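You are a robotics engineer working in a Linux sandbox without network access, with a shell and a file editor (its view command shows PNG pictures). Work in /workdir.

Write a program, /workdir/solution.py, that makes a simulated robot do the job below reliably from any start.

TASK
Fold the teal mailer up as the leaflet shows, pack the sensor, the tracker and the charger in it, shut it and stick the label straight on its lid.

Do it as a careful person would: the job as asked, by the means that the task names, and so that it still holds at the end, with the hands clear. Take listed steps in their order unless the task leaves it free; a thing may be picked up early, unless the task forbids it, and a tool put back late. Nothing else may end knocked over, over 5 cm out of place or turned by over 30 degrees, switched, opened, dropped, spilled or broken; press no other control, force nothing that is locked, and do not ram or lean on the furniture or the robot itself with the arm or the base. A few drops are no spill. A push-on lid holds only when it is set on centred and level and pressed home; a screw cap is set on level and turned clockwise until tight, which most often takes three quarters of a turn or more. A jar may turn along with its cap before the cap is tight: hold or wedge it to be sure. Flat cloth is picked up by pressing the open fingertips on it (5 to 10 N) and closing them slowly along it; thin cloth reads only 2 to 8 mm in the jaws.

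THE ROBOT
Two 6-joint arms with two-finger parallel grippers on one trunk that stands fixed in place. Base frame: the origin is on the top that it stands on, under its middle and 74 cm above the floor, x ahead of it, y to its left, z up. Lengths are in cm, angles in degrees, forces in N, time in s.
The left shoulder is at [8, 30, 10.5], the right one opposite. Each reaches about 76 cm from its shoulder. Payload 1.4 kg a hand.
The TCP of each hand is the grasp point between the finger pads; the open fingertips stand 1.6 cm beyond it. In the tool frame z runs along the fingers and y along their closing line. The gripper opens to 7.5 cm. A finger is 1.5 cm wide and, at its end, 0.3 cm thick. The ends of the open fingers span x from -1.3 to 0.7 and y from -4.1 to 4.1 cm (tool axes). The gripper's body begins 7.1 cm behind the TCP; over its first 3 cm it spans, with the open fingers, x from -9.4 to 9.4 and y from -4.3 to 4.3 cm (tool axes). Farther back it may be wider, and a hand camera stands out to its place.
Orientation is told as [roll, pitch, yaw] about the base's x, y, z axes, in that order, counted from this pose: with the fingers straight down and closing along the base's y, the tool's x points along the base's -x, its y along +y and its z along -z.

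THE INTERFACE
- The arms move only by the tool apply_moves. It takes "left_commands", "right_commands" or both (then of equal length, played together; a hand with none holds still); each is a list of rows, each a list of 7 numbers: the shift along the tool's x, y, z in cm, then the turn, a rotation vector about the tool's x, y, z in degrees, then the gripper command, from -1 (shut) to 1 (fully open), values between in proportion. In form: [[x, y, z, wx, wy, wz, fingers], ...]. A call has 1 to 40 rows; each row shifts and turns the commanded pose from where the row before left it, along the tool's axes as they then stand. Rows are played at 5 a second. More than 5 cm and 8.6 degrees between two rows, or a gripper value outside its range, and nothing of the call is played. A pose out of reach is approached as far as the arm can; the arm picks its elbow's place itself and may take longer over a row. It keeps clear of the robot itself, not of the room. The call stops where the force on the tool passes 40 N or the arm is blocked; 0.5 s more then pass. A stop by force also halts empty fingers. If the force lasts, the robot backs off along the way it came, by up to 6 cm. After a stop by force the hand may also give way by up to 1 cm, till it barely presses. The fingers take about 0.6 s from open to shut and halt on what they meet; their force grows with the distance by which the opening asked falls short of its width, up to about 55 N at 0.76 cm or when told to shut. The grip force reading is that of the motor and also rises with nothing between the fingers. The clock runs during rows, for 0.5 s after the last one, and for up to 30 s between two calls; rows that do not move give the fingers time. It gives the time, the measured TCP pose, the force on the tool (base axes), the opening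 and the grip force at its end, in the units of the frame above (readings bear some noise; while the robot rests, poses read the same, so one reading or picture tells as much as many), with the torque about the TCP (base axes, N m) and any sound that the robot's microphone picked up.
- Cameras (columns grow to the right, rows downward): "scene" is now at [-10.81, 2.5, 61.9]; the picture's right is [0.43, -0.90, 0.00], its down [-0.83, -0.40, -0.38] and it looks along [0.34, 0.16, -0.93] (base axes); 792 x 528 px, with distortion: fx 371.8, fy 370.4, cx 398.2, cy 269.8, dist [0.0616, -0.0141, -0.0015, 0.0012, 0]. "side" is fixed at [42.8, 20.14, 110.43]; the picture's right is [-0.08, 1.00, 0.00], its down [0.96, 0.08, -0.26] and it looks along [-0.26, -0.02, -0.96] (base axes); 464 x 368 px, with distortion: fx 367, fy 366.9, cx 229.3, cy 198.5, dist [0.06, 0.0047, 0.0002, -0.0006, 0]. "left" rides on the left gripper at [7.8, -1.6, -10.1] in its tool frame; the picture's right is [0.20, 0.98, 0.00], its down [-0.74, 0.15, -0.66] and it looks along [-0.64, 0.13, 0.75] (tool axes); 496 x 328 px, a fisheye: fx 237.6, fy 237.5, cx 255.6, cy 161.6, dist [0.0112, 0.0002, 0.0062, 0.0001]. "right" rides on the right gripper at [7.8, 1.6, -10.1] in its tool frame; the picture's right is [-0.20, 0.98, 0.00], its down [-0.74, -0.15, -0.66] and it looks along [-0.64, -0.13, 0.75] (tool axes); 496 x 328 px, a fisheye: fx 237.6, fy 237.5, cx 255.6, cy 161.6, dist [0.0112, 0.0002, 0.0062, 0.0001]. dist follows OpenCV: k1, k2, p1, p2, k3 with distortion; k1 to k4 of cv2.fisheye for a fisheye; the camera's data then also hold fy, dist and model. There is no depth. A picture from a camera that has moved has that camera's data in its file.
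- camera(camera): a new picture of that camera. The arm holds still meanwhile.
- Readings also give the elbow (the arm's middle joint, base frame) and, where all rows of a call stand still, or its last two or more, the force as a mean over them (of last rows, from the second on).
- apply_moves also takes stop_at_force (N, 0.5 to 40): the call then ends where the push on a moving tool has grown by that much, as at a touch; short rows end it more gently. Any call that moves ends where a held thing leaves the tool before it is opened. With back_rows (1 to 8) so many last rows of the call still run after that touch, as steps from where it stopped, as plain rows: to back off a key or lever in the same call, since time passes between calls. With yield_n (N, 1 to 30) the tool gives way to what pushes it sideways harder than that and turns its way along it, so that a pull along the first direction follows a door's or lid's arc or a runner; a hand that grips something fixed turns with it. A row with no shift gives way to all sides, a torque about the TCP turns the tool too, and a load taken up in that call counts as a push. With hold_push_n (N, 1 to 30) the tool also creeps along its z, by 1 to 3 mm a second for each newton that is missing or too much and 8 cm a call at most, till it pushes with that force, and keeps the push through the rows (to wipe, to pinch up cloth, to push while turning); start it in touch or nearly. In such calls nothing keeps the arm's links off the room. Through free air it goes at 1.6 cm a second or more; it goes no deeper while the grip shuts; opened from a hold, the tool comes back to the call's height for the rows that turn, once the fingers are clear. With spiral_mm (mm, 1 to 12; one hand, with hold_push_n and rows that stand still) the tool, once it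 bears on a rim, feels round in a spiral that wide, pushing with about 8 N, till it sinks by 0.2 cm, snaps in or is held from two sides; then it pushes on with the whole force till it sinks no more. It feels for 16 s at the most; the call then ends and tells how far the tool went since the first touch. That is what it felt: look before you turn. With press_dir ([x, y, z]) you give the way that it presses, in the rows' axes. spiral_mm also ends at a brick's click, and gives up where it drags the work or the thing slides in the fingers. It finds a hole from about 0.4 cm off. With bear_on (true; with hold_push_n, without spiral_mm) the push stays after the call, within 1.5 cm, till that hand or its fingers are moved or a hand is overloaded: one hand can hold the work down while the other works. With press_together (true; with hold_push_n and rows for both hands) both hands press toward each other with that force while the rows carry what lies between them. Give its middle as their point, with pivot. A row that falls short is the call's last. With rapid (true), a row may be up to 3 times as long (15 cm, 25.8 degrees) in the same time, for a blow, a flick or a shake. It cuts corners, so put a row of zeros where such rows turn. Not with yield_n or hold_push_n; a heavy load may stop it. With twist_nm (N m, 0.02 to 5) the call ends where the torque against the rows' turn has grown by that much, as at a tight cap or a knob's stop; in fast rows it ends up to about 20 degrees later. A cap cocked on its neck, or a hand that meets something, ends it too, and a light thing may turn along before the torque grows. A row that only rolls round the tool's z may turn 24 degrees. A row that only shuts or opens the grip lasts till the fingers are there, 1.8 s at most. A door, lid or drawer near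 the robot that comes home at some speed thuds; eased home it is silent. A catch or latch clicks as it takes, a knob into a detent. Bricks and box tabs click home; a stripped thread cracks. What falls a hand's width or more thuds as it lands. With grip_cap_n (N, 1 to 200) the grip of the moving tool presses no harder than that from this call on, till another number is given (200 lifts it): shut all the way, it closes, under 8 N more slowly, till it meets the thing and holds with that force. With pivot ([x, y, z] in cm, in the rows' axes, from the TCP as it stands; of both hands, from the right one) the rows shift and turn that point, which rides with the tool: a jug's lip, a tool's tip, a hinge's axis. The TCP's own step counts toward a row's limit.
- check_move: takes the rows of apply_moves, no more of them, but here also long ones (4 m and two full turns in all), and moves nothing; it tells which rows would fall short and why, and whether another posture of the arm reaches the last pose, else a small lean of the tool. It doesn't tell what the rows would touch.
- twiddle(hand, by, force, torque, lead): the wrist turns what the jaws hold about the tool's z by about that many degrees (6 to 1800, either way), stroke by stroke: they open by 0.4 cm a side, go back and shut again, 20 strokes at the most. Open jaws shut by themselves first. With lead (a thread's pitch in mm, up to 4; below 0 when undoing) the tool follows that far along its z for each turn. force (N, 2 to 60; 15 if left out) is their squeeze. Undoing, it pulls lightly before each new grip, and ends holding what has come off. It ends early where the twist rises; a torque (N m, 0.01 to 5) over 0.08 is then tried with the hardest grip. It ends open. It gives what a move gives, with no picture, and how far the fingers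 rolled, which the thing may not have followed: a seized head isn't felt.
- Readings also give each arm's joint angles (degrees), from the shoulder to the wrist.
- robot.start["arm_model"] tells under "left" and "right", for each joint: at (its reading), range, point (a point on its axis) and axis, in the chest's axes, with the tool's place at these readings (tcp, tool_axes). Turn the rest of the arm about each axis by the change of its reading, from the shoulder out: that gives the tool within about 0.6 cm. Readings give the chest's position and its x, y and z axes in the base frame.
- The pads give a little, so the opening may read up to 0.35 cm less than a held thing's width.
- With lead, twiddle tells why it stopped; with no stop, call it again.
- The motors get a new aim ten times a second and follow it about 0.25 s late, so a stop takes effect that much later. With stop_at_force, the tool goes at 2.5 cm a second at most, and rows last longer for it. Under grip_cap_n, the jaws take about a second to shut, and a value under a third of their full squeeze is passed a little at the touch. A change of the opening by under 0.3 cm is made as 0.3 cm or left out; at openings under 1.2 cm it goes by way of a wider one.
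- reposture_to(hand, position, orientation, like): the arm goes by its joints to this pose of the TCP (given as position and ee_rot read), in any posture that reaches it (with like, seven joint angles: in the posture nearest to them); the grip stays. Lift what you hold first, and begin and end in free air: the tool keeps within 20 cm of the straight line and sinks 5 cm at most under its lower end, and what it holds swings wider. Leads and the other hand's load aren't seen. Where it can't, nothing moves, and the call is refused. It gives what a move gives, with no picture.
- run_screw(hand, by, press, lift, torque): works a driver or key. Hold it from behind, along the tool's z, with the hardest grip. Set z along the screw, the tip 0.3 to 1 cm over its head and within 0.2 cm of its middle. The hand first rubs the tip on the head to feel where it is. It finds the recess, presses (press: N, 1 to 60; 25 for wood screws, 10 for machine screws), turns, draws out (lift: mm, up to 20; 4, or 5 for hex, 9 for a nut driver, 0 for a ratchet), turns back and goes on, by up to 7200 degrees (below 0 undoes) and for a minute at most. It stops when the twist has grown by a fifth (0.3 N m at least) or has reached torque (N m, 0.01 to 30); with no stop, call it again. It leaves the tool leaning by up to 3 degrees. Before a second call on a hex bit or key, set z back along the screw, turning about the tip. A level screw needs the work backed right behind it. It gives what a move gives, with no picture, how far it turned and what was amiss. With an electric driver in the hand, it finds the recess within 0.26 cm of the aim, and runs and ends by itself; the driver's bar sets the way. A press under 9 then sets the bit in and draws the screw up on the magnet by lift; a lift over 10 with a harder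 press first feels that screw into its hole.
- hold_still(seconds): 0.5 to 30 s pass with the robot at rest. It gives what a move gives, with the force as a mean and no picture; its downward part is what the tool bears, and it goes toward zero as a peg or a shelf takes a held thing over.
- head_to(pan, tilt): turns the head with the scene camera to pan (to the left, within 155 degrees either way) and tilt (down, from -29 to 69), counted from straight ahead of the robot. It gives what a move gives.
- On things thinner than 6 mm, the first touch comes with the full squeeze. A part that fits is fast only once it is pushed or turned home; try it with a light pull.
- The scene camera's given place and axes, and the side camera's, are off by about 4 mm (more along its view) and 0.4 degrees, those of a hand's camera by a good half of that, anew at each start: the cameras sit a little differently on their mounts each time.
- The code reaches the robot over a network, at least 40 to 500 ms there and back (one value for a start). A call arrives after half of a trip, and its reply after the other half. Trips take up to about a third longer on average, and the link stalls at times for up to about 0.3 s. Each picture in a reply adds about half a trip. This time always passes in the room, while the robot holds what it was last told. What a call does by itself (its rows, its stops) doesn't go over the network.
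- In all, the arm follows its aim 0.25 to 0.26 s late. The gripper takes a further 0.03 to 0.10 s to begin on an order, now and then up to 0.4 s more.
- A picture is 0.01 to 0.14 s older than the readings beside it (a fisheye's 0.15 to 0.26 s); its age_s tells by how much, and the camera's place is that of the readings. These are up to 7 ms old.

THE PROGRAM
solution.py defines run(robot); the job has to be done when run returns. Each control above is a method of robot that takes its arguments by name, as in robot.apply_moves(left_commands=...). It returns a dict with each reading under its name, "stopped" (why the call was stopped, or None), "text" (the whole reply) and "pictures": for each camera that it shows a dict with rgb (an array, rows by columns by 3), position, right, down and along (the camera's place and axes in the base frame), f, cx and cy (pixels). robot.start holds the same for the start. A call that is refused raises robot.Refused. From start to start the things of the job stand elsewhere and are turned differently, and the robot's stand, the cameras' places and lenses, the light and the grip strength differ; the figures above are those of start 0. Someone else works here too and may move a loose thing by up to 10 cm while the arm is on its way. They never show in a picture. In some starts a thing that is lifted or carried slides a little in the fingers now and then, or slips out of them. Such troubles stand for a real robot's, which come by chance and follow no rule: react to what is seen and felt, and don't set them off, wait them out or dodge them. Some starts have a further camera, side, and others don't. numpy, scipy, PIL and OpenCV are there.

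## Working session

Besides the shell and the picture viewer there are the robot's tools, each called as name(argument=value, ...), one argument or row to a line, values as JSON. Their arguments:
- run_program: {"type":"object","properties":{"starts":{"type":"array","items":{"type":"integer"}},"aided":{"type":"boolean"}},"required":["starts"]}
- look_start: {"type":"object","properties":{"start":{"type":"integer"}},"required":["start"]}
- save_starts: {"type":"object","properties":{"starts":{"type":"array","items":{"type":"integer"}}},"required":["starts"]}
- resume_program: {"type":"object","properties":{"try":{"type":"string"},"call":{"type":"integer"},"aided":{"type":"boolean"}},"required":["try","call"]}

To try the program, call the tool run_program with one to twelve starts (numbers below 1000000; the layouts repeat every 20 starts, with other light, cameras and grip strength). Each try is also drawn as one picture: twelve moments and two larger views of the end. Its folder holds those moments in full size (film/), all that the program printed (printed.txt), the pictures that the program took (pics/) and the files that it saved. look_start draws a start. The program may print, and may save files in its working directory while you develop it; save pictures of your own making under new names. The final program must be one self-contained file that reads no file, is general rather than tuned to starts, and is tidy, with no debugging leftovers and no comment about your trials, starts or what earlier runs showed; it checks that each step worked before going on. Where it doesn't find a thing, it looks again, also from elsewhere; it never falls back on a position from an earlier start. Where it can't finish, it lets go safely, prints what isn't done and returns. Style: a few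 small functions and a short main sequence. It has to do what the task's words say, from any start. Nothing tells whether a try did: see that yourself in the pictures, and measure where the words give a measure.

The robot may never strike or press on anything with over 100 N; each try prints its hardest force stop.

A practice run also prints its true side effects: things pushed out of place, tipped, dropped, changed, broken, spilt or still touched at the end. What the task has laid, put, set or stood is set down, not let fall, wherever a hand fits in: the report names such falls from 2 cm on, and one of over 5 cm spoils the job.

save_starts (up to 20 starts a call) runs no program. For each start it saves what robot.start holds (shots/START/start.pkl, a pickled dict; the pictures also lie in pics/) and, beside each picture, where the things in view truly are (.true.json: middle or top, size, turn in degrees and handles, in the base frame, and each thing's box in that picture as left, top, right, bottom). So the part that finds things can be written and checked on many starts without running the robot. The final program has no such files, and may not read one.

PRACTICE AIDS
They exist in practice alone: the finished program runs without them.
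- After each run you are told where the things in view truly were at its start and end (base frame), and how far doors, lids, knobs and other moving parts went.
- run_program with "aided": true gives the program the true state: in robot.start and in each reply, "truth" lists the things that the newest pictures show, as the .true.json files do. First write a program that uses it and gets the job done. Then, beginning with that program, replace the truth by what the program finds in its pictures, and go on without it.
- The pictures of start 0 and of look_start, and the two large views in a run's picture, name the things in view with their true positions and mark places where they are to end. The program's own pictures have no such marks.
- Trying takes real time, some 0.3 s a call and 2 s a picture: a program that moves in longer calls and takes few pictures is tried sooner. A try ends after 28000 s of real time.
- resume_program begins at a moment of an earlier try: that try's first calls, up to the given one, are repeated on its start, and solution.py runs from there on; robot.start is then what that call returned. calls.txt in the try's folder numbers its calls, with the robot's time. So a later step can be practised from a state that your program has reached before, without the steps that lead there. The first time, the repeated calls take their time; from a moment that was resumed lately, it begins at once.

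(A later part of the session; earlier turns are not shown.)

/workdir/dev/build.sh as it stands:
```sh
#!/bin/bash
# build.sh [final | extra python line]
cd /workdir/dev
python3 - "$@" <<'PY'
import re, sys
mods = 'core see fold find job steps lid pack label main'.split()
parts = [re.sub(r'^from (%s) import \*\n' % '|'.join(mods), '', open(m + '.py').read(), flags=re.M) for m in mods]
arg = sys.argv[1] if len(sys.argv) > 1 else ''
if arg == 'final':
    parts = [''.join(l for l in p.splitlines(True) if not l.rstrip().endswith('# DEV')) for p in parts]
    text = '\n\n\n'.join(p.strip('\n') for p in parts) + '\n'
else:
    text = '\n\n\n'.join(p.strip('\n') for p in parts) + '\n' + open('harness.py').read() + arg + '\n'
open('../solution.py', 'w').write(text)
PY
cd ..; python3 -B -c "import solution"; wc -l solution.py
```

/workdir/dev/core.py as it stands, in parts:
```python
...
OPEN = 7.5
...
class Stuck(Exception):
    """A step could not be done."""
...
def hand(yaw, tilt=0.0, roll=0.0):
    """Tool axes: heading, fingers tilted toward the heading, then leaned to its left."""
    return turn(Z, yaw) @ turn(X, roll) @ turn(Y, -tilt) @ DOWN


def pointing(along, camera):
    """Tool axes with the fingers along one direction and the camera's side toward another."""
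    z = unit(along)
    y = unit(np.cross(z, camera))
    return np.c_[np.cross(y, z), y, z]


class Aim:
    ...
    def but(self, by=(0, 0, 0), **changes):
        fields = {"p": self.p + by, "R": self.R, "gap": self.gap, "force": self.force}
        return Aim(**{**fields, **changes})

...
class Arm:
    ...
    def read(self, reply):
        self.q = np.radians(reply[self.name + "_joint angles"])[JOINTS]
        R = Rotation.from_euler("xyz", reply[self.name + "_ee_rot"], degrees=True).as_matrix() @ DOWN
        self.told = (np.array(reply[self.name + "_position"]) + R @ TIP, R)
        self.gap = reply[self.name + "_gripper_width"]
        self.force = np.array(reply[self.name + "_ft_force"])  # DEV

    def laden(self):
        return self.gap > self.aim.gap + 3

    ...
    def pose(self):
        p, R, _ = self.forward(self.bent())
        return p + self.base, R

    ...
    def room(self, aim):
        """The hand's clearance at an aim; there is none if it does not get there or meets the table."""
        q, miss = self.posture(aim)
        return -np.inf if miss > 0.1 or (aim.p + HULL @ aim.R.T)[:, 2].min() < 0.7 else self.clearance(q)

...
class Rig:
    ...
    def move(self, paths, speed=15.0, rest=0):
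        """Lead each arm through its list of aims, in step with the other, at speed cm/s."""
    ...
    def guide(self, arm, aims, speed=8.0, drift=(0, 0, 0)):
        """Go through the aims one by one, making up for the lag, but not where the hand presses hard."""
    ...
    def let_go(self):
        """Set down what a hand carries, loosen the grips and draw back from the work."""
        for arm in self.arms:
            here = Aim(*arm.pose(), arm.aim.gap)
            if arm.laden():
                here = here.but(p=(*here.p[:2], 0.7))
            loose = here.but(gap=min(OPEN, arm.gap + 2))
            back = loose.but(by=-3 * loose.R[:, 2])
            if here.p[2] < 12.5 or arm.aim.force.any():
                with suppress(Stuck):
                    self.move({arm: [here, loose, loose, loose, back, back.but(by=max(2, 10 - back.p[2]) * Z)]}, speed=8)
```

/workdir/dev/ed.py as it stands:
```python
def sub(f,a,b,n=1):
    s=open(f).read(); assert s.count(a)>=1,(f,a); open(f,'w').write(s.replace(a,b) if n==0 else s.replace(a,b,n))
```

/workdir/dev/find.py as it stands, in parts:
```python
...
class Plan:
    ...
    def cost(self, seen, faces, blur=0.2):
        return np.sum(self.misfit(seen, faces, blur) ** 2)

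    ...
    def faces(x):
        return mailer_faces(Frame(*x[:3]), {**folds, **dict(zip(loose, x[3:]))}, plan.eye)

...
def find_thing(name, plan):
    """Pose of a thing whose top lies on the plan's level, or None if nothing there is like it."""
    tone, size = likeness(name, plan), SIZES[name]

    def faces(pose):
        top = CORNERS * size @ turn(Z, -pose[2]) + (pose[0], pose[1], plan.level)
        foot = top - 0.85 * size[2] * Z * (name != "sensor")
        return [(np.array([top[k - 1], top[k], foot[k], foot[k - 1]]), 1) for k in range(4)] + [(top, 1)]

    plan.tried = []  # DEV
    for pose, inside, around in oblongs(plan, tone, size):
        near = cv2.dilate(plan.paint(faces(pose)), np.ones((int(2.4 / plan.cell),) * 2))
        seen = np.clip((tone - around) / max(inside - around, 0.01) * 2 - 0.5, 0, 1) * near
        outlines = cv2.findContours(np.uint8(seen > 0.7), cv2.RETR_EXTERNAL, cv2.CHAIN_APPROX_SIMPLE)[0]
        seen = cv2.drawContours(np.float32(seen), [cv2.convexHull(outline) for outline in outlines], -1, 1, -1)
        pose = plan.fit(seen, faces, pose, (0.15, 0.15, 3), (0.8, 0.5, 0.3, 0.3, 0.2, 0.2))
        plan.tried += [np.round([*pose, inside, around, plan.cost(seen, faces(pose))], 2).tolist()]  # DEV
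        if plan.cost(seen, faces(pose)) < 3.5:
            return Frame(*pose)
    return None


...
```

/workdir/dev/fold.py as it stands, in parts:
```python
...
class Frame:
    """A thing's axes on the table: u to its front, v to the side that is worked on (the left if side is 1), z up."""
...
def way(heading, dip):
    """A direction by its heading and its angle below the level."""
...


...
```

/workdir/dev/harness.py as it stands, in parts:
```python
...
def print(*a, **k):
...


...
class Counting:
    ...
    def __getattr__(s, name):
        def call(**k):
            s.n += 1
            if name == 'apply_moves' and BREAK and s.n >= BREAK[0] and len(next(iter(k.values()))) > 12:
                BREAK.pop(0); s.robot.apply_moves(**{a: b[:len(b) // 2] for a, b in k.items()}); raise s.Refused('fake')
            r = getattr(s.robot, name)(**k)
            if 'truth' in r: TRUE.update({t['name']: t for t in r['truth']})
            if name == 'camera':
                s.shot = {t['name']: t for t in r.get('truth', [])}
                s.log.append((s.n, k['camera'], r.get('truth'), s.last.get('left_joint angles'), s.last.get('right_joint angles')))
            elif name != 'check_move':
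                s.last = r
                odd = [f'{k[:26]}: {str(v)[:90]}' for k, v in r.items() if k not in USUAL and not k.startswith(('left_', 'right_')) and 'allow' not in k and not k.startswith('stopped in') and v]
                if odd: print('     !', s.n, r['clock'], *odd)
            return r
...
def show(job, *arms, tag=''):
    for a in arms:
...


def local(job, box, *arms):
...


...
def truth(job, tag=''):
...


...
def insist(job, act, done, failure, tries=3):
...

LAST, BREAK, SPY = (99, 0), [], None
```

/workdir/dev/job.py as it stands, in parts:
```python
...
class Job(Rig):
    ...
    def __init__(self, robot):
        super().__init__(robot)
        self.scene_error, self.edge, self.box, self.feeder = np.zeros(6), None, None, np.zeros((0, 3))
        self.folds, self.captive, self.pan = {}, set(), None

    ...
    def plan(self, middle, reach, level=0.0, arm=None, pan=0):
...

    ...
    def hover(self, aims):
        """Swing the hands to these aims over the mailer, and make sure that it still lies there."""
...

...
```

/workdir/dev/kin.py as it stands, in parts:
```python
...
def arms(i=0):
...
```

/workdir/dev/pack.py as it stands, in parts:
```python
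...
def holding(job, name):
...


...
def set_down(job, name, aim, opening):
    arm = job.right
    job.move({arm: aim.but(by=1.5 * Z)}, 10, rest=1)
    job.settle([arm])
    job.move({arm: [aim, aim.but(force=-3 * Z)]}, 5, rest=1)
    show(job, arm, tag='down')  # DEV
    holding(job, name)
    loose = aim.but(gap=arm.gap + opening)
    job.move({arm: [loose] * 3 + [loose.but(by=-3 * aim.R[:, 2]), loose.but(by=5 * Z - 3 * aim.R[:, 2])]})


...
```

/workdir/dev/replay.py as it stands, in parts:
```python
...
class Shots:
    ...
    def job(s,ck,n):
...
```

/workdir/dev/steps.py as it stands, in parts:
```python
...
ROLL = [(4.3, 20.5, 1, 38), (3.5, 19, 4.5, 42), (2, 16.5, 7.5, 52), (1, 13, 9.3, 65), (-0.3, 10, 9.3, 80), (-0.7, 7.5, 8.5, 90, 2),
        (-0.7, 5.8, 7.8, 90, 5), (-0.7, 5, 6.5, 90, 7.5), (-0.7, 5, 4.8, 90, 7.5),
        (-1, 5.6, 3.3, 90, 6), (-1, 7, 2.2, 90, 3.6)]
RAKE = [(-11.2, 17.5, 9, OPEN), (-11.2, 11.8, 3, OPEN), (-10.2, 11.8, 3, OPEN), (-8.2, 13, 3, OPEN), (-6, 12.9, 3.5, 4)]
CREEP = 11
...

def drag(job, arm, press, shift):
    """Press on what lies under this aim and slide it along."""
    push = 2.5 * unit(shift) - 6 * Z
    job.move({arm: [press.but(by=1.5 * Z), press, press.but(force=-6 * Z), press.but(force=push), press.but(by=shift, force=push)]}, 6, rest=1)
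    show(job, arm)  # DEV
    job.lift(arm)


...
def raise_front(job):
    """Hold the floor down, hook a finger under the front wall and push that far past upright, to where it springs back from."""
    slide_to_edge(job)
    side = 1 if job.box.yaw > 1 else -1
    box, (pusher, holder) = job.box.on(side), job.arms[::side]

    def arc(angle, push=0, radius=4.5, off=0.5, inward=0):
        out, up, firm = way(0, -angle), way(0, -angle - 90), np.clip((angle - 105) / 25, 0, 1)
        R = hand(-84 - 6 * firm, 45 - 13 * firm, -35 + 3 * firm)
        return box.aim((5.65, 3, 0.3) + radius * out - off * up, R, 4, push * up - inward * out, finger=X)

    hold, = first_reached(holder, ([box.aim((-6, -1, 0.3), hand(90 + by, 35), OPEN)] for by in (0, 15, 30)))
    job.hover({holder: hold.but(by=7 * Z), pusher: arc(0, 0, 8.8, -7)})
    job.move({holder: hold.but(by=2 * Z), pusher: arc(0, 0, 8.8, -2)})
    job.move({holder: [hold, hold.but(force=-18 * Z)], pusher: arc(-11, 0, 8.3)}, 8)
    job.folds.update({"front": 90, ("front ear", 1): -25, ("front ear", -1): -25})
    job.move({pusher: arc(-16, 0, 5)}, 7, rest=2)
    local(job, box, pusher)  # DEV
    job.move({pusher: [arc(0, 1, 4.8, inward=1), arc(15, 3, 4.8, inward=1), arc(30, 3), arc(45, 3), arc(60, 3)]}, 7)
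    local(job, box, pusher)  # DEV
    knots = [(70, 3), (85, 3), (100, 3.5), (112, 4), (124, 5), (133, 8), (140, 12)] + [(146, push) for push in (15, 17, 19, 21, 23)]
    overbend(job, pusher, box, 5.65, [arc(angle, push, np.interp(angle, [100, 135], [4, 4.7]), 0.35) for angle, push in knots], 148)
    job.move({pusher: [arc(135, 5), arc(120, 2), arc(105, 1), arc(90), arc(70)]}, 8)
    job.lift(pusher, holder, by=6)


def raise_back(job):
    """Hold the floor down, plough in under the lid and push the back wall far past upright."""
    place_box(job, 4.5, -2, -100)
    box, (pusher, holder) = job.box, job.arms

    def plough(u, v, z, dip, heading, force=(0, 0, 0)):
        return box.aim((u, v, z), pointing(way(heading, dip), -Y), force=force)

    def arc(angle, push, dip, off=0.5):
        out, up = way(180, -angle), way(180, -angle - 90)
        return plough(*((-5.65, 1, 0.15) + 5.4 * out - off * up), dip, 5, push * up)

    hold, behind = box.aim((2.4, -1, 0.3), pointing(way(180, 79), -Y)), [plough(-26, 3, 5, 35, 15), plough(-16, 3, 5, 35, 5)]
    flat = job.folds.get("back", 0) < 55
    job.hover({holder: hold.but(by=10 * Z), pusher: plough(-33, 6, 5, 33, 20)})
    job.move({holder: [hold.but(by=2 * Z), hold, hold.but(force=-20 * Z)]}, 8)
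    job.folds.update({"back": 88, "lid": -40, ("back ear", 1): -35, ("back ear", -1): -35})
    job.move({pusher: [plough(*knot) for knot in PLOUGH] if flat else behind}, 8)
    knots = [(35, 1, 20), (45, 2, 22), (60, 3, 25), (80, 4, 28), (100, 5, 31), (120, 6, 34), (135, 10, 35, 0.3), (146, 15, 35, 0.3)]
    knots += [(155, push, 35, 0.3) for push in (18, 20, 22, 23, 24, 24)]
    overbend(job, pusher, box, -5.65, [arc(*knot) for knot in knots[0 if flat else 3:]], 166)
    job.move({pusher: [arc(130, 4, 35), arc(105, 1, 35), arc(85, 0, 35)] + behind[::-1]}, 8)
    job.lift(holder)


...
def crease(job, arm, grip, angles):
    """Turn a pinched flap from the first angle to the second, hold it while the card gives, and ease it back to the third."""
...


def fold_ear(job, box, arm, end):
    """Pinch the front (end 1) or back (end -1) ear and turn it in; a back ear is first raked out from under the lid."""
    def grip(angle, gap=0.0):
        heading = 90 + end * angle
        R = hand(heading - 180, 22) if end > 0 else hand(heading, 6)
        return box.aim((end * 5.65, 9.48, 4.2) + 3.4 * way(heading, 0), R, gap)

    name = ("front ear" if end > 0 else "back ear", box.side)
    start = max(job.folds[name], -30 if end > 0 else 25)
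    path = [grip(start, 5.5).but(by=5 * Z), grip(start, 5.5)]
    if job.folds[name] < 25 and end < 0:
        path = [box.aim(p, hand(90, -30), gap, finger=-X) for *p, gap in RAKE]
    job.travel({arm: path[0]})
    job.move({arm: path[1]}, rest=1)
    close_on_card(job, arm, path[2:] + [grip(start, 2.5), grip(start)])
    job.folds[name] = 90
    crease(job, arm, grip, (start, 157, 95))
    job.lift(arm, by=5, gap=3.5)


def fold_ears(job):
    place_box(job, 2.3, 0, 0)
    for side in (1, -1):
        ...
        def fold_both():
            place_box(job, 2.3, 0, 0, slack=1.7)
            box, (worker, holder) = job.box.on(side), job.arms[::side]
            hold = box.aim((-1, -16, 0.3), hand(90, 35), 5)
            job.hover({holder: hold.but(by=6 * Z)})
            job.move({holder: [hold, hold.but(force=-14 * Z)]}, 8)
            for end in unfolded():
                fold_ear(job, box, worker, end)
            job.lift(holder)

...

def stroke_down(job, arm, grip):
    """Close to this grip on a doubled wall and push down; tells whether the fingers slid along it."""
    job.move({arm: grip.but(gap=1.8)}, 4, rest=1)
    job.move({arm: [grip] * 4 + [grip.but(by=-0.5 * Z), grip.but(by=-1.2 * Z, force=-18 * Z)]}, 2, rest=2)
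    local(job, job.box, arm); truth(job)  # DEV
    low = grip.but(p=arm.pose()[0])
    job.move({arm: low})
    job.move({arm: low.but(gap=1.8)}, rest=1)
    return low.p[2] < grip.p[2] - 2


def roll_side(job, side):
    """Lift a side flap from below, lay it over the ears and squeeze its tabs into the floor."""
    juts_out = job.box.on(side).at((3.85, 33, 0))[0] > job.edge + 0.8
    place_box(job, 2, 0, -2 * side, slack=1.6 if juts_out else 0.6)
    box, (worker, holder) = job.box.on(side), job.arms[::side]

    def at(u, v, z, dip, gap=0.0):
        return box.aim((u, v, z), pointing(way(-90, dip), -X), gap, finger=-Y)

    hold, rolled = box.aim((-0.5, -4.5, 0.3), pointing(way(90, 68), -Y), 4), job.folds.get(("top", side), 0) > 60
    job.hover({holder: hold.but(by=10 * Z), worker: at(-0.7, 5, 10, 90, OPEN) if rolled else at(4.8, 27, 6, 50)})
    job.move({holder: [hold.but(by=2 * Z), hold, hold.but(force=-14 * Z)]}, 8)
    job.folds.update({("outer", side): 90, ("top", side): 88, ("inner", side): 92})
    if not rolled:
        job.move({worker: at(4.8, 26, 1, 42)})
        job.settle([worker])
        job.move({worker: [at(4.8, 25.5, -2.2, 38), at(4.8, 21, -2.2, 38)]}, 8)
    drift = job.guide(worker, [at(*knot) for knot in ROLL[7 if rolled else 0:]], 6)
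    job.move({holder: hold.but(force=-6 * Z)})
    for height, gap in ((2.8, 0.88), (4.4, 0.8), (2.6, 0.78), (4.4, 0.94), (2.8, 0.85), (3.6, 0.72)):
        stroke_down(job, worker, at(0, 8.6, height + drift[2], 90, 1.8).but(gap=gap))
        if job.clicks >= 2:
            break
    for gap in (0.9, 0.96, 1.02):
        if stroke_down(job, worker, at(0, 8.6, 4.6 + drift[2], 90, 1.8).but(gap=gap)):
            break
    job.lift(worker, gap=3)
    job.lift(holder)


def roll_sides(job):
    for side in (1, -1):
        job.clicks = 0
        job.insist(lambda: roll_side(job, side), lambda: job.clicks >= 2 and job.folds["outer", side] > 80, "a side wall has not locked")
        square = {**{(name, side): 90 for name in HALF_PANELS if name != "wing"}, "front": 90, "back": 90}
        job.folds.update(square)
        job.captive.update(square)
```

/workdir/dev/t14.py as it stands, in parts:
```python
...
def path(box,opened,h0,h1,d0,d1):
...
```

```bash
cd /workdir/dev; cat > /tmp/e.py <<'E'
from ed import sub
sub('find.py','''        if plan.cost(seen, faces(pose)) < 3.5:''','''        if plan.cost(seen, faces(pose)) < 3:''')
sub('steps.py','''RAKE = [''','''EMBRACE = [(-0.7, 16, 7.2, 35, OPEN), (-0.7, 10.2, 7.6, 35, OPEN), (-0.7, 5.5, 7.4, 60, OPEN), (-0.7, 4.9, 5.6, 80, 6.2), (-0.7, 5, 4.6, 90, 6.2)]
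RAKE = [''')
sub('steps.py','''def drag(job''','''def pressing(aim, force):
    """The path that comes down softly on an aim and then bears on it."""
    return [aim.but(by=1.0 * Z), aim.but(by=0.5 * Z), aim, aim, aim.but(force=-force * Z)]


def drag(job''')
sub('steps.py','''    job.move({arm: [press.but(by=1.5 * Z), press, press.but(force=-6 * Z), press.but(force=push)''','''    job.move({arm: pressing(press, 6) + [press.but(force=push)''')
sub('steps.py','''    job.move({holder: [hold, hold.but(force=-18 * Z)], pusher: arc(-11, 0, 8.3)}, 8)''','''    job.move({holder: pressing(hold, 18), pusher: arc(-11, 0, 8.3)}, 8)''')
sub('steps.py','''    job.move({holder: [hold.but(by=2 * Z), hold, hold.but(force=-20 * Z)]}, 8)''','''    job.move({holder: pressing(hold, 20)}, 8)''')
sub('steps.py','''    crease(job, arm, grip, (start, 157, 95))
''','''    crease(job, arm, grip, (start, 157, 95))
    if end < 0:
        job.move({arm: grip(95).but(by=0.3 * box.axes[:, 0], force=-10 * Z)}, rest=8)
        show(job, arm); truth(job)  # DEV
        job.move({arm: grip(95)})
''')
sub('steps.py','''a back ear is first raked out from under the lid."""''','''a back ear is raked out first, and at last pulls its wall upright."""''')
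sub('steps.py','''box.aim((-1, -16, 0.3), hand(90, 35), 5)''','''box.aim((-1, -13.5, 0.3), hand(90, 35), 5)''')
sub('steps.py','''            job.move({holder: [hold, hold.but(force=-14 * Z)]}, 8)''','''            job.move({holder: pressing(hold, 14)}, 8)''')
sub('steps.py','''def stroke_down(job, arm, grip):
    """Close to this grip on a doubled wall and push down; tells whether the fingers slid along it."""
    job.move({arm: grip.but(gap=1.8)}, 4, rest=1)
    job.move({arm: [grip] * 4 + [grip.but(by=-0.5 * Z), grip.but(by=-1.2 * Z, force=-18 * Z)]}, 2, rest=2)
    local(job, job.box, arm); truth(job)  # DEV
    low = grip.but(p=arm.pose()[0])
    job.move({arm: low})
    job.move({arm: low.but(gap=1.8)}, rest=1)
    return low.p[2] < grip.p[2] - 2
''','''def stroke_down(job, arm, grip, steady):
    """Close to this grip on a doubled wall and push down, while the other hand keeps steady; tells whether the fingers slid."""
    job.move({arm: grip.but(gap=1.8), **steady}, 4, rest=1)
    with suppress(Stuck):
        job.move({arm: [grip] * 4 + [grip.but(by=-0.5 * Z), grip.but(by=-1.2 * Z, force=-18 * Z)]}, 2, rest=2)
    local(job, job.box, arm); truth(job)  # DEV
    low = grip.but(p=arm.pose()[0])
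    job.move({arm: low, **steady})
    job.move({arm: low.but(gap=1.8)}, rest=1)
    job.strokes += 1
    return low.p[2] < grip.p[2] - 2
''')
sub('steps.py','''    """Lift a side flap from below, lay it over the ears and squeeze its tabs into the floor."""''','''    """Lift a side flap from below, or take a bent one between the fingers, lay it over the ears and push its tabs into the floor."""''')
sub('steps.py','''    hold, rolled = box.aim((-0.5, -4.5, 0.3), pointing(way(90, 68), -Y), 4), job.folds.get(("top", side), 0) > 60
    job.hover({holder: hold.but(by=10 * Z), worker: at(-0.7, 5, 10, 90, OPEN) if rolled else at(4.8, 27, 6, 50)})
    job.move({holder: [hold.but(by=2 * Z), hold, hold.but(force=-14 * Z)]}, 8)
''','''    hold = box.aim((-0.5, -4.5, 0.3), pointing(way(90, 68), -Y), 4)
    bent = sum(job.folds.get((name, side), 0) for name in ("outer", "top", "inner")) > 90
    job.hover({holder: hold.but(by=10 * Z), worker: at(-0.7, 18, 12, 45, OPEN) if bent else at(4.8, 27, 6, 50)})
    job.move({holder: pressing(hold, 14)}, 8)
''')
sub('steps.py','''    if not rolled:
''','''    if not bent:
''')
sub('steps.py','''    drift = job.guide(worker, [at(*knot) for knot in ROLL[7 if rolled else 0:]], 6)
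    job.move({holder: hold.but(force=-6 * Z)})
''','''    drift = job.guide(worker, [at(*knot) for knot in (EMBRACE + ROLL[-2:] if bent else ROLL)], 6)
    truth(job)  # DEV
    if SPOIL and SPOIL.pop(0): raise Stuck('spoilt')  # DEV
    steady = {holder: hold.but(force=-6 * Z)}
''')
sub('steps.py','''90, 1.8).but(gap=gap))
        if job.clicks''','''90, 1.8).but(gap=gap), steady)
        if job.clicks''')
sub('steps.py','''90, 1.8).but(gap=gap)):''','''90, 1.8).but(gap=gap), steady):''')
sub('steps.py','''        job.clicks = 0
        job.insist(lambda: roll_side(job, side), lambda: job.clicks >= 2 and job.folds["outer", side] > 80, "a side wall has not locked")
''','''        def locked():
            return job.folds["outer", side] > 80 and (job.clicks >= 2 or job.strokes > 12)

        job.clicks = job.strokes = 0
        job.insist(lambda: roll_side(job, side), locked, "a side wall has not locked", tries=4)
''')
sub('job.py','''self.folds, self.captive, self.pan = {}, set(), None''','''self.folds, self.captive, self.pan, self.strokes = {}, set(), None, 0''')
sub('pack.py','''    job.move({arm: [aim, aim.but(force=-3 * Z)]}, 5, rest=1)
    show(job, arm, tag='down')  # DEV
    holding(job, name)
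    loose = aim.but(gap=arm.gap + opening)
    job.move({arm: [loose] * 3''','''    job.move({arm: [aim, aim.but(force=-3 * Z)]}, 5, rest=1)
    show(job, arm, tag='down')  # DEV
    holding(job, name)
    aim = aim.but(p=(*aim.p[:2], max(aim.p[2], arm.pose()[0][2])))
    loose = aim.but(gap=arm.gap + opening)
    job.move({arm: [aim] + [loose] * 3''')
sub('harness.py','''LAST, BREAK, SPY = (99, 0), [], None''','''LAST, BREAK, SPY, SPOIL = (99, 0), [], None, []''')
sub('harness.py','''            if name == 'camera':
''','''            if name == 'camera':
                if 'click' in r['text']: print('     ! camera heard', s.n, r['text'][:200])
''')
E
PYTHONPATH=. python3 /tmp/e.py && ./build.sh 'LAST=(4,2); SPOIL=[0,1,0]' && cat lid.py label.py | sed -n 1,230p
```

```text
1812 solution.py
from steps import *


def on_lid(opened, s, v, d=0.0):
    """A point s from the hinge and d under the lid, which stands open by that angle."""
    return np.array([-5.65, v, 6.45]) + s * way(0, -opened) + d * way(0, 90 - opened)


def fold_wing(job, side):
    """Hold the box by its front wall and crease one of the lid's wings."""
    place_box(job, 6, 0, -45 * side)
    box, (worker, holder), opened = job.box.on(side), job.arms[::side], 90 - job.folds["lid"]

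    def grip(angle):
        along, out = way(0, -opened), turn(way(0, -opened), -angle) @ Y
        return box.aim(on_lid(opened, 6.0, 8.65) + 3.3 * out, pointing(-along - 0.8 * out, -out))

    start = job.folds.get(("wing", side), 0)
    pinch(job, holder, box.aim((5.65, -4.5, 4.0), hand(90, 48)), 5, 6 * Z)
    pinch(job, worker, grip(start), 6 if start < 30 else 3.5, -5 * grip(start).R[:, 2])
    job.folds["wing", side] = 90
    crease(job, worker, grip, (start, 152, 92))
    loose = grip(92).but(gap=2.5)
    job.move({worker: [loose, loose, loose.but(by=box.axes @ (3.5 * way(0, 90 - opened)) - 2.5 * loose.R[:, 2])]})
    job.lift(holder, gap=4, by=6)


def fold_tuck(job):
    """Crease the tuck flap at the lid's end."""
    place_box(job, 6, 0, -45)
    box, arm, opened, start = job.box, job.right, 90 - job.folds["lid"], job.folds.get("tuck", 0)

    def grip(angle):
        out = way(0, angle - opened)
        return box.aim(on_lid(opened, 11.05, 3) + 3.6 * out, pointing(Y - out, -Y))

    pinch(job, arm, grip(start), 5, box.axes @ (5 * way(0, start - opened)))
    job.folds["tuck"] = 72
    crease(job, arm, grip, (start, 135, 80))
    loose = grip(80).but(gap=2.5)
    job.move({arm: [loose, loose, loose.but(by=box.axes @ (5 * way(0, 80 - opened)))]})


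def fold_flaps(job):
    for side in (-1, 1):
        job.insist(lambda: fold_wing(job, side), lambda: job.folds["wing", side] > 80, "a wing of the lid does not stay in")
        job.captive.add(("wing", side))
    job.insist(lambda: fold_tuck(job), lambda: job.folds["tuck"] > 58, "the tuck flap does not stay bent")


def close_lid(job):
    """Roll the lid down with one hand while the other keeps the tuck flap bent in behind the front wall."""
    box, (pusher, guide), start = job.box, job.arms, 90 - job.folds["lid"]

    def on_top(opened, push=0.0, ahead=0.0):
        R = pointing(way(0, np.interp(opened, [30, 100], [50, 25])), -Z)
        return box.aim(on_lid(opened, 8.8, -1, -0.25), R, 6, push * way(0, 90 - opened) + ahead * X)

    def on_tuck(opened, fold, push=0.0, r=3.8, off=0.3):
        out, face = way(0, fold - opened), way(0, fold - opened - 90)
        return box.aim(on_lid(opened, 11.05, 0) + r * out + off * face, pointing(way(90 - box.yaw, 18), -Y), force=-push * face)

    if start > 20:
        hold = box.aim((4.7, -3, 6.6), pointing(way(90 - box.yaw, 20), -Y))
        job.hover({guide: hold.but(by=5 * Z), pusher: on_top(start).but(by=box.axes @ (-4 * way(0, 90 - start)))})
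        job.move({guide: [hold.but(by=1.5 * Z), hold, hold.but(force=-10 * Z)]}, 8)
        job.move({pusher: [on_top(start)] + [on_top(opened, 2.5) for opened in (115, 95, 78, 62, 50) if opened < start] + [on_top(42, 2.5, -1)]}, 8)
        local(job, box, guide, pusher); truth(job)  # DEV
        job.move({guide: [hold, hold.but(by=0.6 * Z), hold.but(by=box.axes @ (6, 0, 1)), on_tuck(42, 80, off=3)]}, 10)
        for opened, fold, r, push in ((42, 85, 3.8, 0.5), (42, 103, 3.8, 2.5), (42, 120, 3.8, 4), (35, 120, 3.7, 4), (28, 118, 3.4, 4), (20, 112, 2.8, 4)):
            job.move({pusher: on_top(opened, 3, 0.5 * push - 1), guide: on_tuck(opened, fold, push, r)}, 4)
        local(job, box, guide, pusher); truth(job)  # DEV
        job.move({guide: [guide.aim.but(force=(0, 0, 0)), on_tuck(20, 100, r=2, off=5)], pusher: on_top(18, 3, -1)})
    else:
        job.hover({pusher: on_top(start).but(by=4 * Z)})
    job.folds.update({"lid": 90, "tuck": 90})
    job.move({pusher: [on_top(8, 4), on_top(0, 6), on_top(0, 12)]}, 5, rest=2)
    local(job, box, pusher); truth(job)  # DEV
    job.wait(CREEP)
    job.lift(pusher)


def shut(job):
    job.insist(lambda: close_lid(job), lambda: job.folds["lid"] > 84 and job.folds["tuck"] > 78, "the lid does not stay shut")
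    job.folds.update({"lid": 90, "tuck": 90})
    job.captive.update(("lid", "tuck"))
from pack import *

LID_TOP, FEEDER_TOP = 6.45, 7.5


def label_axes(slope, skew, twist=0.0):
    """Hand axes in the label's frame for a pinch that bends its end up by slope and sideways by twist."""
    return spin(np.radians([twist, -slope, 0])) @ pointing(way(180 + skew, 0), -way(90 + skew, 0))


def label_on_feeder(job, arm=None):
    label = find_thing("label", job.plan((10, 52), 26, FEEDER_TOP, arm, pan=35))
    job.compare_thing("label", label, arm)  # DEV
    return label


def find_label(job):
    """The label on its feeder, with u toward the end that juts out; the left arm first leans out of the way."""
    for spot, arm in (((52, 14, 16), None), ((45, 5, 24), None), ((10, 52, 7.5), job.left)):
        if arm:
            job.peer(arm, spot)
        else:
            job.travel({job.left: Aim(spot, hand(spot[1] - 36, 30), OPEN)})
        label = label_on_feeder(job, arm)
        if label:
            label = Frame(label.x, label.y, wrapped(label.yaw, 180))
            body = [(u, v, z) for u in np.linspace(-10, 1.8, 7) for v in np.linspace(-6, 6, 7) for z in (2, 5, FEEDER_TOP)]
            job.feeder = np.array([label.at(p) for p in body + [(4, v, FEEDER_TOP) for v in range(-3, 4)]])
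            return label
    raise Stuck("the label is not to be seen")


def scoop(label, slope, skew, twist):
    """Aims that bring one finger under the label's jutting end, bend that up and close on it."""
    R, wide = label_axes(slope, skew, twist), max(3.8, (0.7 + 1.4 * np.sin(np.radians(slope))) / np.cos(np.radians(slope)))

    def lifted(share, gap):
        tip = (1.6, -skew / 60, FEEDER_TOP) + 2.65 * way(0, -share * slope) - 1.55 * way(0, -slope)
        return label.aim(tip, R, gap, finger=-Z)

    under, out = lifted(0, wide + 1).but(by=min(0, slope / 45 - 1.3) * Z), 0.7 + 1.55 * np.cos(np.radians(slope))
    return [under.but(by=label.axes @ (out + 0.3, 0, 0.5)), under.but(by=label.axes @ (out, 0, 0)), under,
            lifted(0.35, 0.79 * wide), lifted(0.7, 2), lifted(1, 1), lifted(1, 0)]


def choose_grip(arm, label):
    """The flattest and straightest pinch that the arm reaches, and its path up to where the label hangs free."""
    grips = [(slope, skew, twist) for slope in range(15, 71, 5) for skew in range(-45, 31, 15) for twist in (0, 10, -10)]
    for slope, skew, twist in sorted(grips, key=lambda grip: grip[0] + 0.5 * abs(grip[1]) + 3 * abs(grip[2])):
        path = scoop(label, slope, skew, twist)
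        if arm.reaches(path[2::2], 0.3) and arm.posture(path[0])[1] < 0.4 and arm.posture(path[2])[0][4] < np.radians(163):
            with suppress(Stuck):
                return (slope, skew, twist), path + first_reached(arm, (
                    [label.aim((u, -skew / 60, 13.5), label_axes(steep, skew + by, twist))]
                    for u in (3, 5, 7, 10) for by in (0, -15, -30, -50) for steep in (slope + 10, 50, 60, 40)), 0.4)
    raise Stuck("the label is out of reach")


def take_label(job):
    """Peel the label off and show it to the head camera; tells the pinch's skew and where the label lies in it."""
    arm, seen = job.left, find_label(job)
    (slope, skew, twist), path = choose_grip(arm, seen)
    print(slope, skew, twist)  # DEV
    job.travel({arm: path[0]})
    job.move({arm: path[1]}, rest=1)
    job.settle([arm])
    job.move({arm: path[2:7]}, 2, rest=4)
    local(job, seen, arm)  # DEV
    job.move({arm: path[7]}, 4)
    shown = Frame(job.edge - 3, job.box.y + 5, job.box.yaw + 180)
    job.travel({arm: shown.aim((0, 0, 16), label_axes(30, skew))})
    plan = job.plan((shown.x + 3, shown.y), 14, 13)
    plan.hide_dark()
    held = find_held_label(plan, arm.pose()[0], shown.axes @ turn(Y, -30))
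    job.compare_held(plan, shown)  # DEV
    if held is None and label_on_feeder(job):
        raise Stuck("the label has stayed on the feeder")
    behind, aside, askew = (1.2, skew / 45, twist * np.sin(np.radians(slope))) if held is None else held
    return skew - askew * (1 if abs(askew) > 7 else 0.6), behind, aside


def on_label(label, u):
    return label.aim((u, 0, LID_TOP), hand(-20, 40), 3)


def dab(job, label):
    """Press the label on with the right hand, spot by spot."""
    for u in (-0.7, 0.6, 1.8, 3, 3.9, -2.2, -3.4):
        touch = on_label(label, u)
        above = touch.but(by=1.2 * Z)
        job.move({job.right: [above, above, touch] + [touch.but(force=-7 * Z)] * 4}, 6)
        local(job, label, job.right)  # DEV
        job.move({job.right: [touch, above]}, 6)
    job.lift(job.right, by=4)


def label_place(box):
    """Where the leaflet shows the label, with u toward the lid's hinge."""
    return Frame(*box.at((0, 1.8, 0))[:2], box.yaw + 180)


def lay_label(job):
    """Touch the label's far end down, roll the rest on, and hold it with the other hand while the fingers slide off."""
    (arm, presser), (skew, behind, aside) = job.arms, take_label(job)
    job.box = job.moved() or job.box
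    goal = label_place(job.box)

    def lay(chord, above=0.0):
        return goal.aim((-4.25, -aside, LID_TOP + above) + (8.5 - behind) * way(0, -chord), label_axes(30, skew))

    job.move({arm: lay(50, 1.5)}, 10, rest=1)
    job.settle([arm])
    job.move({arm: [lay(chord) for chord in (50, 42, 36, 29, 22, 15, 8)]}, 4, rest=1)
    press = on_label(goal, -2)
    job.travel({presser: press.but(by=4 * Z)})
    job.move({presser: [press, press.but(force=-6 * Z)]}, 6, rest=1)
    local(job, goal, arm, presser)  # DEV
    job.move({arm: arm.aim.but(gap=0.8)}, rest=2)
    job.move({arm: arm.aim.but(by=goal.axes @ (3.5, 0, 0))}, 3, rest=1)
    job.lift(arm)
    job.aside(arm)
    job.lift(presser, by=1.2)
    dab(job, goal)


def label_on_lid(job):
    label, goal = find_thing("label", job.plan((job.box.x, job.box.y), 16, LID_TOP)), label_place(job.box)
    job.compare_thing("label", label, None)  # DEV
    return label and Frame(label.x, label.y, goal.yaw + wrapped(label.yaw - goal.yaw, 180))


def stick_label(job):
    """Lay the label on the lid, and press it on once more if it has come to lie beside its place."""
    job.insist(lambda: lay_label(job), lambda: label_on_lid(job), "the label is not on the lid")
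    label = label_on_lid(job)
    if label and label.differs(label_place(job.box), 1.5, 7):
        job.travel({job.right: on_label(label, 0).but(by=4 * Z)})
        dab(job, label)
        job.aside()
    if not label or label.differs(label_place(job.box), 4, 7):
        raise Stuck("the label does not lie straight on the lid")
```

```bash
cd /workdir/dev; cat > /tmp/r2.py <<'E'
import sys; sys.path.insert(0,'/workdir/dev')
from replay import *
sh=Shots('050_start55'); job=sh.job('3_2',210)
for x in (31,33):
  for side in (1,-1):
    box=S.Frame(x,0,-2*side,side); w=job.arms[::side][0]
    at=lambda u,v,z,dip,gap=0: box.aim((u,v,z),S.pointing(S.way(-90,dip),-S.X),gap,finger=-S.Y)
    print(x,side,[round(float(w.room(at(*k))),1) for k in [(-0.7,18,12,45,7.5)]+S.EMBRACE], round(float(job.arms[::side][1].room(box.aim((-1,-13.5,.3),S.hand(90,35),5))),1))
E
python3 /tmp/r2.py
```

```text
31 1 [7.2, 7.8, 9.7, 13.6, 15.6, 16.1] 13.8
31 -1 [7.0, 7.6, 9.3, 13.2, 15.3, 15.8] 14.0
33 1 [8.2, 9.1, 10.9, 14.3, 15.9, 16.1] 15.7
33 -1 [8.0, 8.9, 10.6, 14.0, 15.6, 15.9] 15.9
```

resume_program(
  try="050_start55",
  call=208,
  aided=true,
)

```text
start 55: the program ran to its end; ended at 828 s after 137 calls; force stops 0; side effects: none; picture: runs/051_start55/film.png
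truly, at the start (base frame, cm): teal mailer middle [19.3, 23.1, 0.2], turned 102.0 degrees; sensor middle [24.6, -13.9, 0.9], turned 71.0 degrees; teal mailer inside top [18.9, 23.0, 0.3], turned 102.0 degrees; tracker middle [15.6, -9.8, 0.9], turned 90.0 degrees; charger middle [7.4, -7.8, 0.9], turned 101.0 degrees; label middle [7.7, 57.5, 7.5], turned 51.0 degrees; teal mailer front wall middle [27.9, 24.8, 0.2], turned to 0.0 degrees (shut 90.0, open 0.0); teal mailer right front ear middle [25.4, 36.6, 0.2], turned to -0.0 degrees (shut 90.0, open 0.0); teal mailer left front ear middle [30.2, 13.1, 0.2], turned to -0.0 degrees (shut 90.0, open 0.0); teal mailer right outer wall middle [16.7, 35.8, 0.2], turned to -0.0 degrees (shut 90.0, open 0.0); teal mailer right wall top middle [16.0, 39.2, 0.2], turned to 0.0 degrees (shut 90.0, open 0.0); teal mailer left outer wall middle [22.0, 10.3, 0.2], turned to -0.0 degrees (shut 90.0, open 0.0); teal mailer right inner wall middle [15.3, 42.5, 0.2], turned to 0.0 degrees (shut 90.0, open 0.0); teal mailer left wall top middle [22.7, 6.9, 0.2], turned to 0.0 degrees (shut 90.0, open 0.0); teal mailer back wall middle [10.7, 21.3, 0.2], turned to -0.0 degrees (shut 90.0, open 0.0); teal mailer left inner wall middle [23.4, 3.6, 0.2], turned to 0.0 degrees (shut 90.0, open 0.0)
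truly, at the end (base frame, cm): teal mailer middle [33.8, -23.6, 1.7], turned 87.0 degrees; sensor middle [21.3, -33.0, 0.9], turned -81.0 degrees; teal mailer inside top [33.4, -23.5, 1.8], turned 87.0 degrees; tracker middle [29.5, -34.7, 0.9], turned -1.0 degrees; charger middle [29.9, -27.6, 0.9], turned 0.0 degrees; label middle [7.7, 57.5, 7.5], turned 51.0 degrees; teal mailer left inner wall middle [33.2, -33.8, 10.7], turned to 57.8 degrees (shut 90.0, open 0.0); teal mailer left wall top middle [33.0, -36.6, 8.9], turned to 34.5 degrees (shut 90.0, open 0.0); teal mailer left outer wall middle [33.1, -34.9, 5.9], turned to 49.7 degrees (shut 90.0, open 0.0); teal mailer left back ear middle [30.0, -32.2, 6.1], turned to 93.0 degrees (shut 90.0, open 0.0); teal mailer left front ear middle [36.4, -32.5, 6.1], turned to 93.9 degrees (shut 90.0, open 0.0); teal mailer left lid wing middle [22.9, -32.5, 12.8], turned to -1.6 degrees (shut 90.0, open 0.0); teal mailer lid middle [23.6, -21.6, 11.2], turned to -49.6 degrees (shut 90.0, open 0.0); teal mailer back wall middle [28.0, -22.8, 4.8], turned to 87.7 degrees (shut 90.0, open 0.0); teal mailer front wall middle [39.4, -23.4, 4.8], turned to 90.6 degrees (shut 90.0, open 0.0); teal mailer tuck flap middle [17.0, -20.5, 16.1], turned to -1.0 degrees (shut 90.0, open 0.0)
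truly, parts that move: teal mailer front wall turns from 90 (shut) to 0 (open) degrees: 0 at the start, 0 to 158.9 on the way, 90.6 at the end; teal mailer right front ear turns from 90 (shut) to 0 (open) degrees: -0 at the start, -71.3 to 156.3 on the way, 89.5 at the end; teal mailer left front ear turns from 90 (shut) to 0 (open) degrees: -0 at the start, -71.3 to 157.1 on the way, 93.9 at the end; teal mailer right outer wall turns from 90 (shut) to 0 (open) degrees: -0 at the start, -28.4 to 90.5 on the way, 89.6 at the end; teal mailer right wall top turns from 90 (shut) to 0 (open) degrees: 0 at the start, -0.7 to 85.5 on the way, 81.4 at the end; teal mailer left outer wall turns from 90 (shut) to 0 (open) degrees: -0 at the start, -0.4 to 90.5 on the way, 49.7 at the end; teal mailer right inner wall turns from 90 (shut) to 0 (open) degrees: 0 at the start, 0 to 99.3 on the way, 97.9 at the end; teal mailer left wall top turns from 90 (shut) to 0 (open) degrees: 0 at the start, -0.9 to 99.1 on the way, 34.5 at the end
```

```bash
cd /workdir/dev; cut -c1-230 ../runs/051_start55/log.txt
```

```text
resumed /workdir/runs/050_start55/ck_3_2.mark
  SLOW 209 travel 495
  l 210 569.1 [3.5, 3.5, 3.5, 3.5] [31.3 -0.5 -2.2] err [-0.  -0.2 -0.2]
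    T 228  box [31.3 -0.3 -2. ] z 0.2 tilt 0 front 91 back 84 outer+ 88 top+ 72 inner+ 85 fe+ 89 be+ 89 fe- 94 be- 93
     ! 230 601.6 heard: click, click
    230 601.6 l aim [-0.   9.5  1.2] is [0.3 9.8 0.9] rot 1 F [-2. -0. 15.] w 0.92
    T 231  box [31.3 -0.3 -2. ] z 0.2 tilt 0 front 91 back 87 outer+ 90 top+ 81 inner+ 99 fe+ 90 be+ 90 fe- 94 be- 93
    235 610.5 l aim [-0.   9.5  3. ] is [0.2 9.6 1.5] rot 2 F [2. 1. 9.] w 0.96
    T 236  box [31.3 -0.3 -2. ] z 0.2 tilt 0 front 90 back 88 outer+ 90 top+ 82 inner+ 98 fe+ 90 be+ 90 fe- 94 be- 93
  L 242 622.9 [2.4] [31.  -0.4 -1.3] err [-0.3 -0.1  0.7] front 90/90? fe+ 101/90 fe- 100/94 back 98/88? lid -59/-48? be+ 90/90? be- 90/93? outer+ 93/90 top+ 86/82 inner+ 90/98
== 4.1 a side wall has not locked call 243 t 625.5 cpu 6
grip left 0 [ 0.   -0.17 -0.98] 1 1
  l 245 630.0 [26.8, 26.8, 27.1, 27.5] [31.9 -0.7 -3.8] err [ 0.6 -0.4 -1.8]
    pinch 0.21
    251 640.6  l aim [37.5  0.2  3. ] err [0.2 0.2 0.2] [ 0. -0.  0.] F [ 2. -2.  4.] w 0.21
  L 254 647.1 [2.9, 2.9, 3.0, 2.9] [31.5  0.1  2. ] err [-0.3 -0.2  0. ] fe- 101/94? lid -48/-47? be- 90/93 (top+ 90/82) (inner+ 90/98)
  l 256 655.3 [3.4, 3.4, 3.4, 3.4] [31.5  0.1  2. ] err [-0.3 -0.2  0. ]
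    T 274  box [31.8  0.3  2. ] z 0.2 tilt 0 top+ 82 inner+ 98 outer- 90 top- 99 inner- 50 fe- 93 be- 93
Starting this step again: spoilt.
  L 278 694.3 [12.1, 4.4, 12.6, 4.4] [32.6  1.1  0.2] err [-0.4 -0.4 -0.8] fe- 99/93? lid -47/-47? be- 83/90 outer- 59/51 top- 13/58 inner- 60/26 (top+ 90/81) (inner+ 90/98)
  AGAIN 2 a side wall has not locked
  l 280 705.4 [6.0, 6.0, 6.0, 6.0] [32.6  1.2  0.5] err [-0.4 -0.3 -0.5]
     ! 285 717.6 stopped: stopped in row 3 (right hand): the held thing left the tool; the commanded pose is now the
    T 290  box [33.   1.4  1. ] z 0.2 tilt 0 top+ 81 inner+ 98 outer- 61 top- 24 inner- 94 fe- 89 be- 86
    292 728.1 r aim [ 0.  -9.5  0.1] is [-0.4 -9.9  3.1] rot 1 F [-0.  1. 38.] w 6.07
    T 293  box [33.   1.4  1. ] z 0.1 tilt 0 top+ 81 inner+ 98 outer- 60 top- 22 inner- 96 fe- 88 be- 86
    297 735.7 r aim [ 0.  -9.5  1.7] is [-0.4 -9.9  3.1] rot 1 F [ 0. -1. 31.] w 6.06
    T 298  box [33.   1.4  1. ] z 0.1 tilt 0 top+ 81 inner+ 98 outer- 60 top- 22 inner- 97 fe- 88 be- 90
    302 743.7 r aim [ 0.  -9.5 -0.1] is [-0.3 -9.8  3.1] rot 1 F [ 1.  1. 40.] w 6.06
    T 303  box [33.   1.4  1. ] z 0.1 tilt 0 top+ 81 inner+ 98 outer- 60 top- 22 inner- 97 fe- 88 be- 87
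    307 751.2 r aim [ 0.  -9.5  1.7] is [-0.3 -9.8  3.1] rot 1 F [ 2. -1. 31.] w 6.06
    T 308  box [33.1  1.4  1. ] z 0.1 tilt 0 top+ 81 inner+ 98 outer- 61 top- 22 inner- 97 fe- 88 be- 90
    312 759.2 r aim [ 0.  -9.5  0.1] is [-0.3 -9.8  3. ] rot 1 F [-0. -1. 38.] w 6.06
    T 313  box [33.1  1.4  1. ] z 0.1 tilt 0 top+ 81 inner+ 98 outer- 61 top- 22 inner- 97 fe- 88 be- 88
    317 767.0 r aim [ 0.  -9.5  0.9] is [-0.3 -9.8  3.1] rot 1 F [-0. -2. 34.] w 6.06
    T 318  box [33.1  1.4  1. ] z 0.1 tilt 0 top+ 81 inner+ 98 outer- 61 top- 22 inner- 97 fe- 88 be- 88
    322 774.6 r aim [ 0.  -9.5  1.9] is [-0.2 -9.8  3.3] rot 1 F [ 1. -1. 30.] w 6.06
    T 323  box [33.1  1.4  1. ] z 0.1 tilt 0 top+ 81 inner+ 98 outer- 61 top- 22 inner- 97 fe- 88 be- 91
    327 782.2 r aim [ 0.  -9.5  1.9] is [-0.2 -9.7  3.3] rot 1 F [ 1.  0. 29.] w 6.06
    T 328  box [33.2  1.4  1. ] z 0.1 tilt 0 top+ 81 inner+ 98 outer- 61 top- 22 inner- 97 fe- 88 be- 91
    332 789.7 r aim [ 0.  -9.5  1.9] is [-0.3 -9.8  3.2] rot 2 F [ 1.  0. 30.] w 6.05
    T 333  box [33.2  1.4  1. ] z 0.1 tilt 0 top+ 81 inner+ 98 outer- 61 top- 22 inner- 97 fe- 88 be- 90
  L 339 803.0 [402.9, 501.1, 48.5, 47.4] NOT FOUND [ 35.3 -25.5  -4. ] tilt 27
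  L 341 809.5 [386.6, 479.0, 47.4, 47.6] NOT FOUND [ 35.3 -25.5  -4. ] tilt 27
  L 343 816.0 [438.2, 504.3, 49.3, 48.1] NOT FOUND [ 35.2 -25.5  -4. ] tilt 27
STUCK Stuck('the mailer is not to be seen') 343
```

```bash
cd /workdir/dev; cat > /tmp/e.py <<'E'
from ed import sub
import re
s=open('steps.py').read()
s=re.sub(r'EMBRACE = .*\n','EMBRACE = [(-0.7, 15.3, 7.4, 32, OPEN), (-0.7, 11.2, 7.7, 32, OPEN), (-0.7, 8.7, 7.6, 42, 5.8), (-0.7, 6.4, 7.4, 58, 4.8), (-0.7, 5.7, 4.6, 90, 4.8), ROLL[-1]]\n',s)
open('steps.py','w').write(s)
sub('steps.py','(EMBRACE + ROLL[-2:] if bent else ROLL)','(EMBRACE if bent else ROLL)')
sub('steps.py','''    job.move({arm: grip.but(gap=1.8), **steady}, 4, rest=1)
''','''    job.move({arm: grip.but(gap=1.8), **steady}, 4, rest=1)
    if arm.gap > 3:
        raise Stuck("the side flap has jammed between the fingers")
''')
sub('core.py','''            if arm.laden():
                here''','''            if arm.laden() and not arm.aim.gap:
                here''')
E
PYTHONPATH=. python3 /tmp/e.py && ./build.sh 'LAST=(4,2); SPOIL=[1,0,1,0]' && python3 /tmp/r2.py; grep -n 'laden' *.py | grep -v old
```

```text
1814 solution.py
31 1 [7.2, 7.9, 9.2, 10.9, 13.6, 16.1, 16.3] 13.8
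31 -1 [7.0, 7.6, 8.8, 10.6, 13.2, 15.8, 15.9] 14.0
33 1 [8.2, 9.2, 10.5, 12.0, 14.2, 16.1, 16.5] 15.7
33 -1 [8.0, 9.0, 10.1, 11.7, 13.9, 15.9, 16.2] 15.9
core.py:160:    def laden(self):
core.py:208:            if self.laden():
core.py:396:            if arm.laden() and not arm.aim.gap:
```

```bash
cd /workdir/dev; cat > /tmp/e.py <<'E'
from ed import sub
sub('core.py','''            if arm.laden() and not arm.aim.gap:''','''            if arm.laden():''')
sub('core.py','''        return self.gap > self.aim.gap + 3''','''        return self.aim.gap == 0 and self.gap > 3''')
E
PYTHONPATH=. python3 /tmp/e.py && ./build.sh 'LAST=(4,2); SPOIL=[1,0,1,0]'
```

```text
1814 solution.py
```

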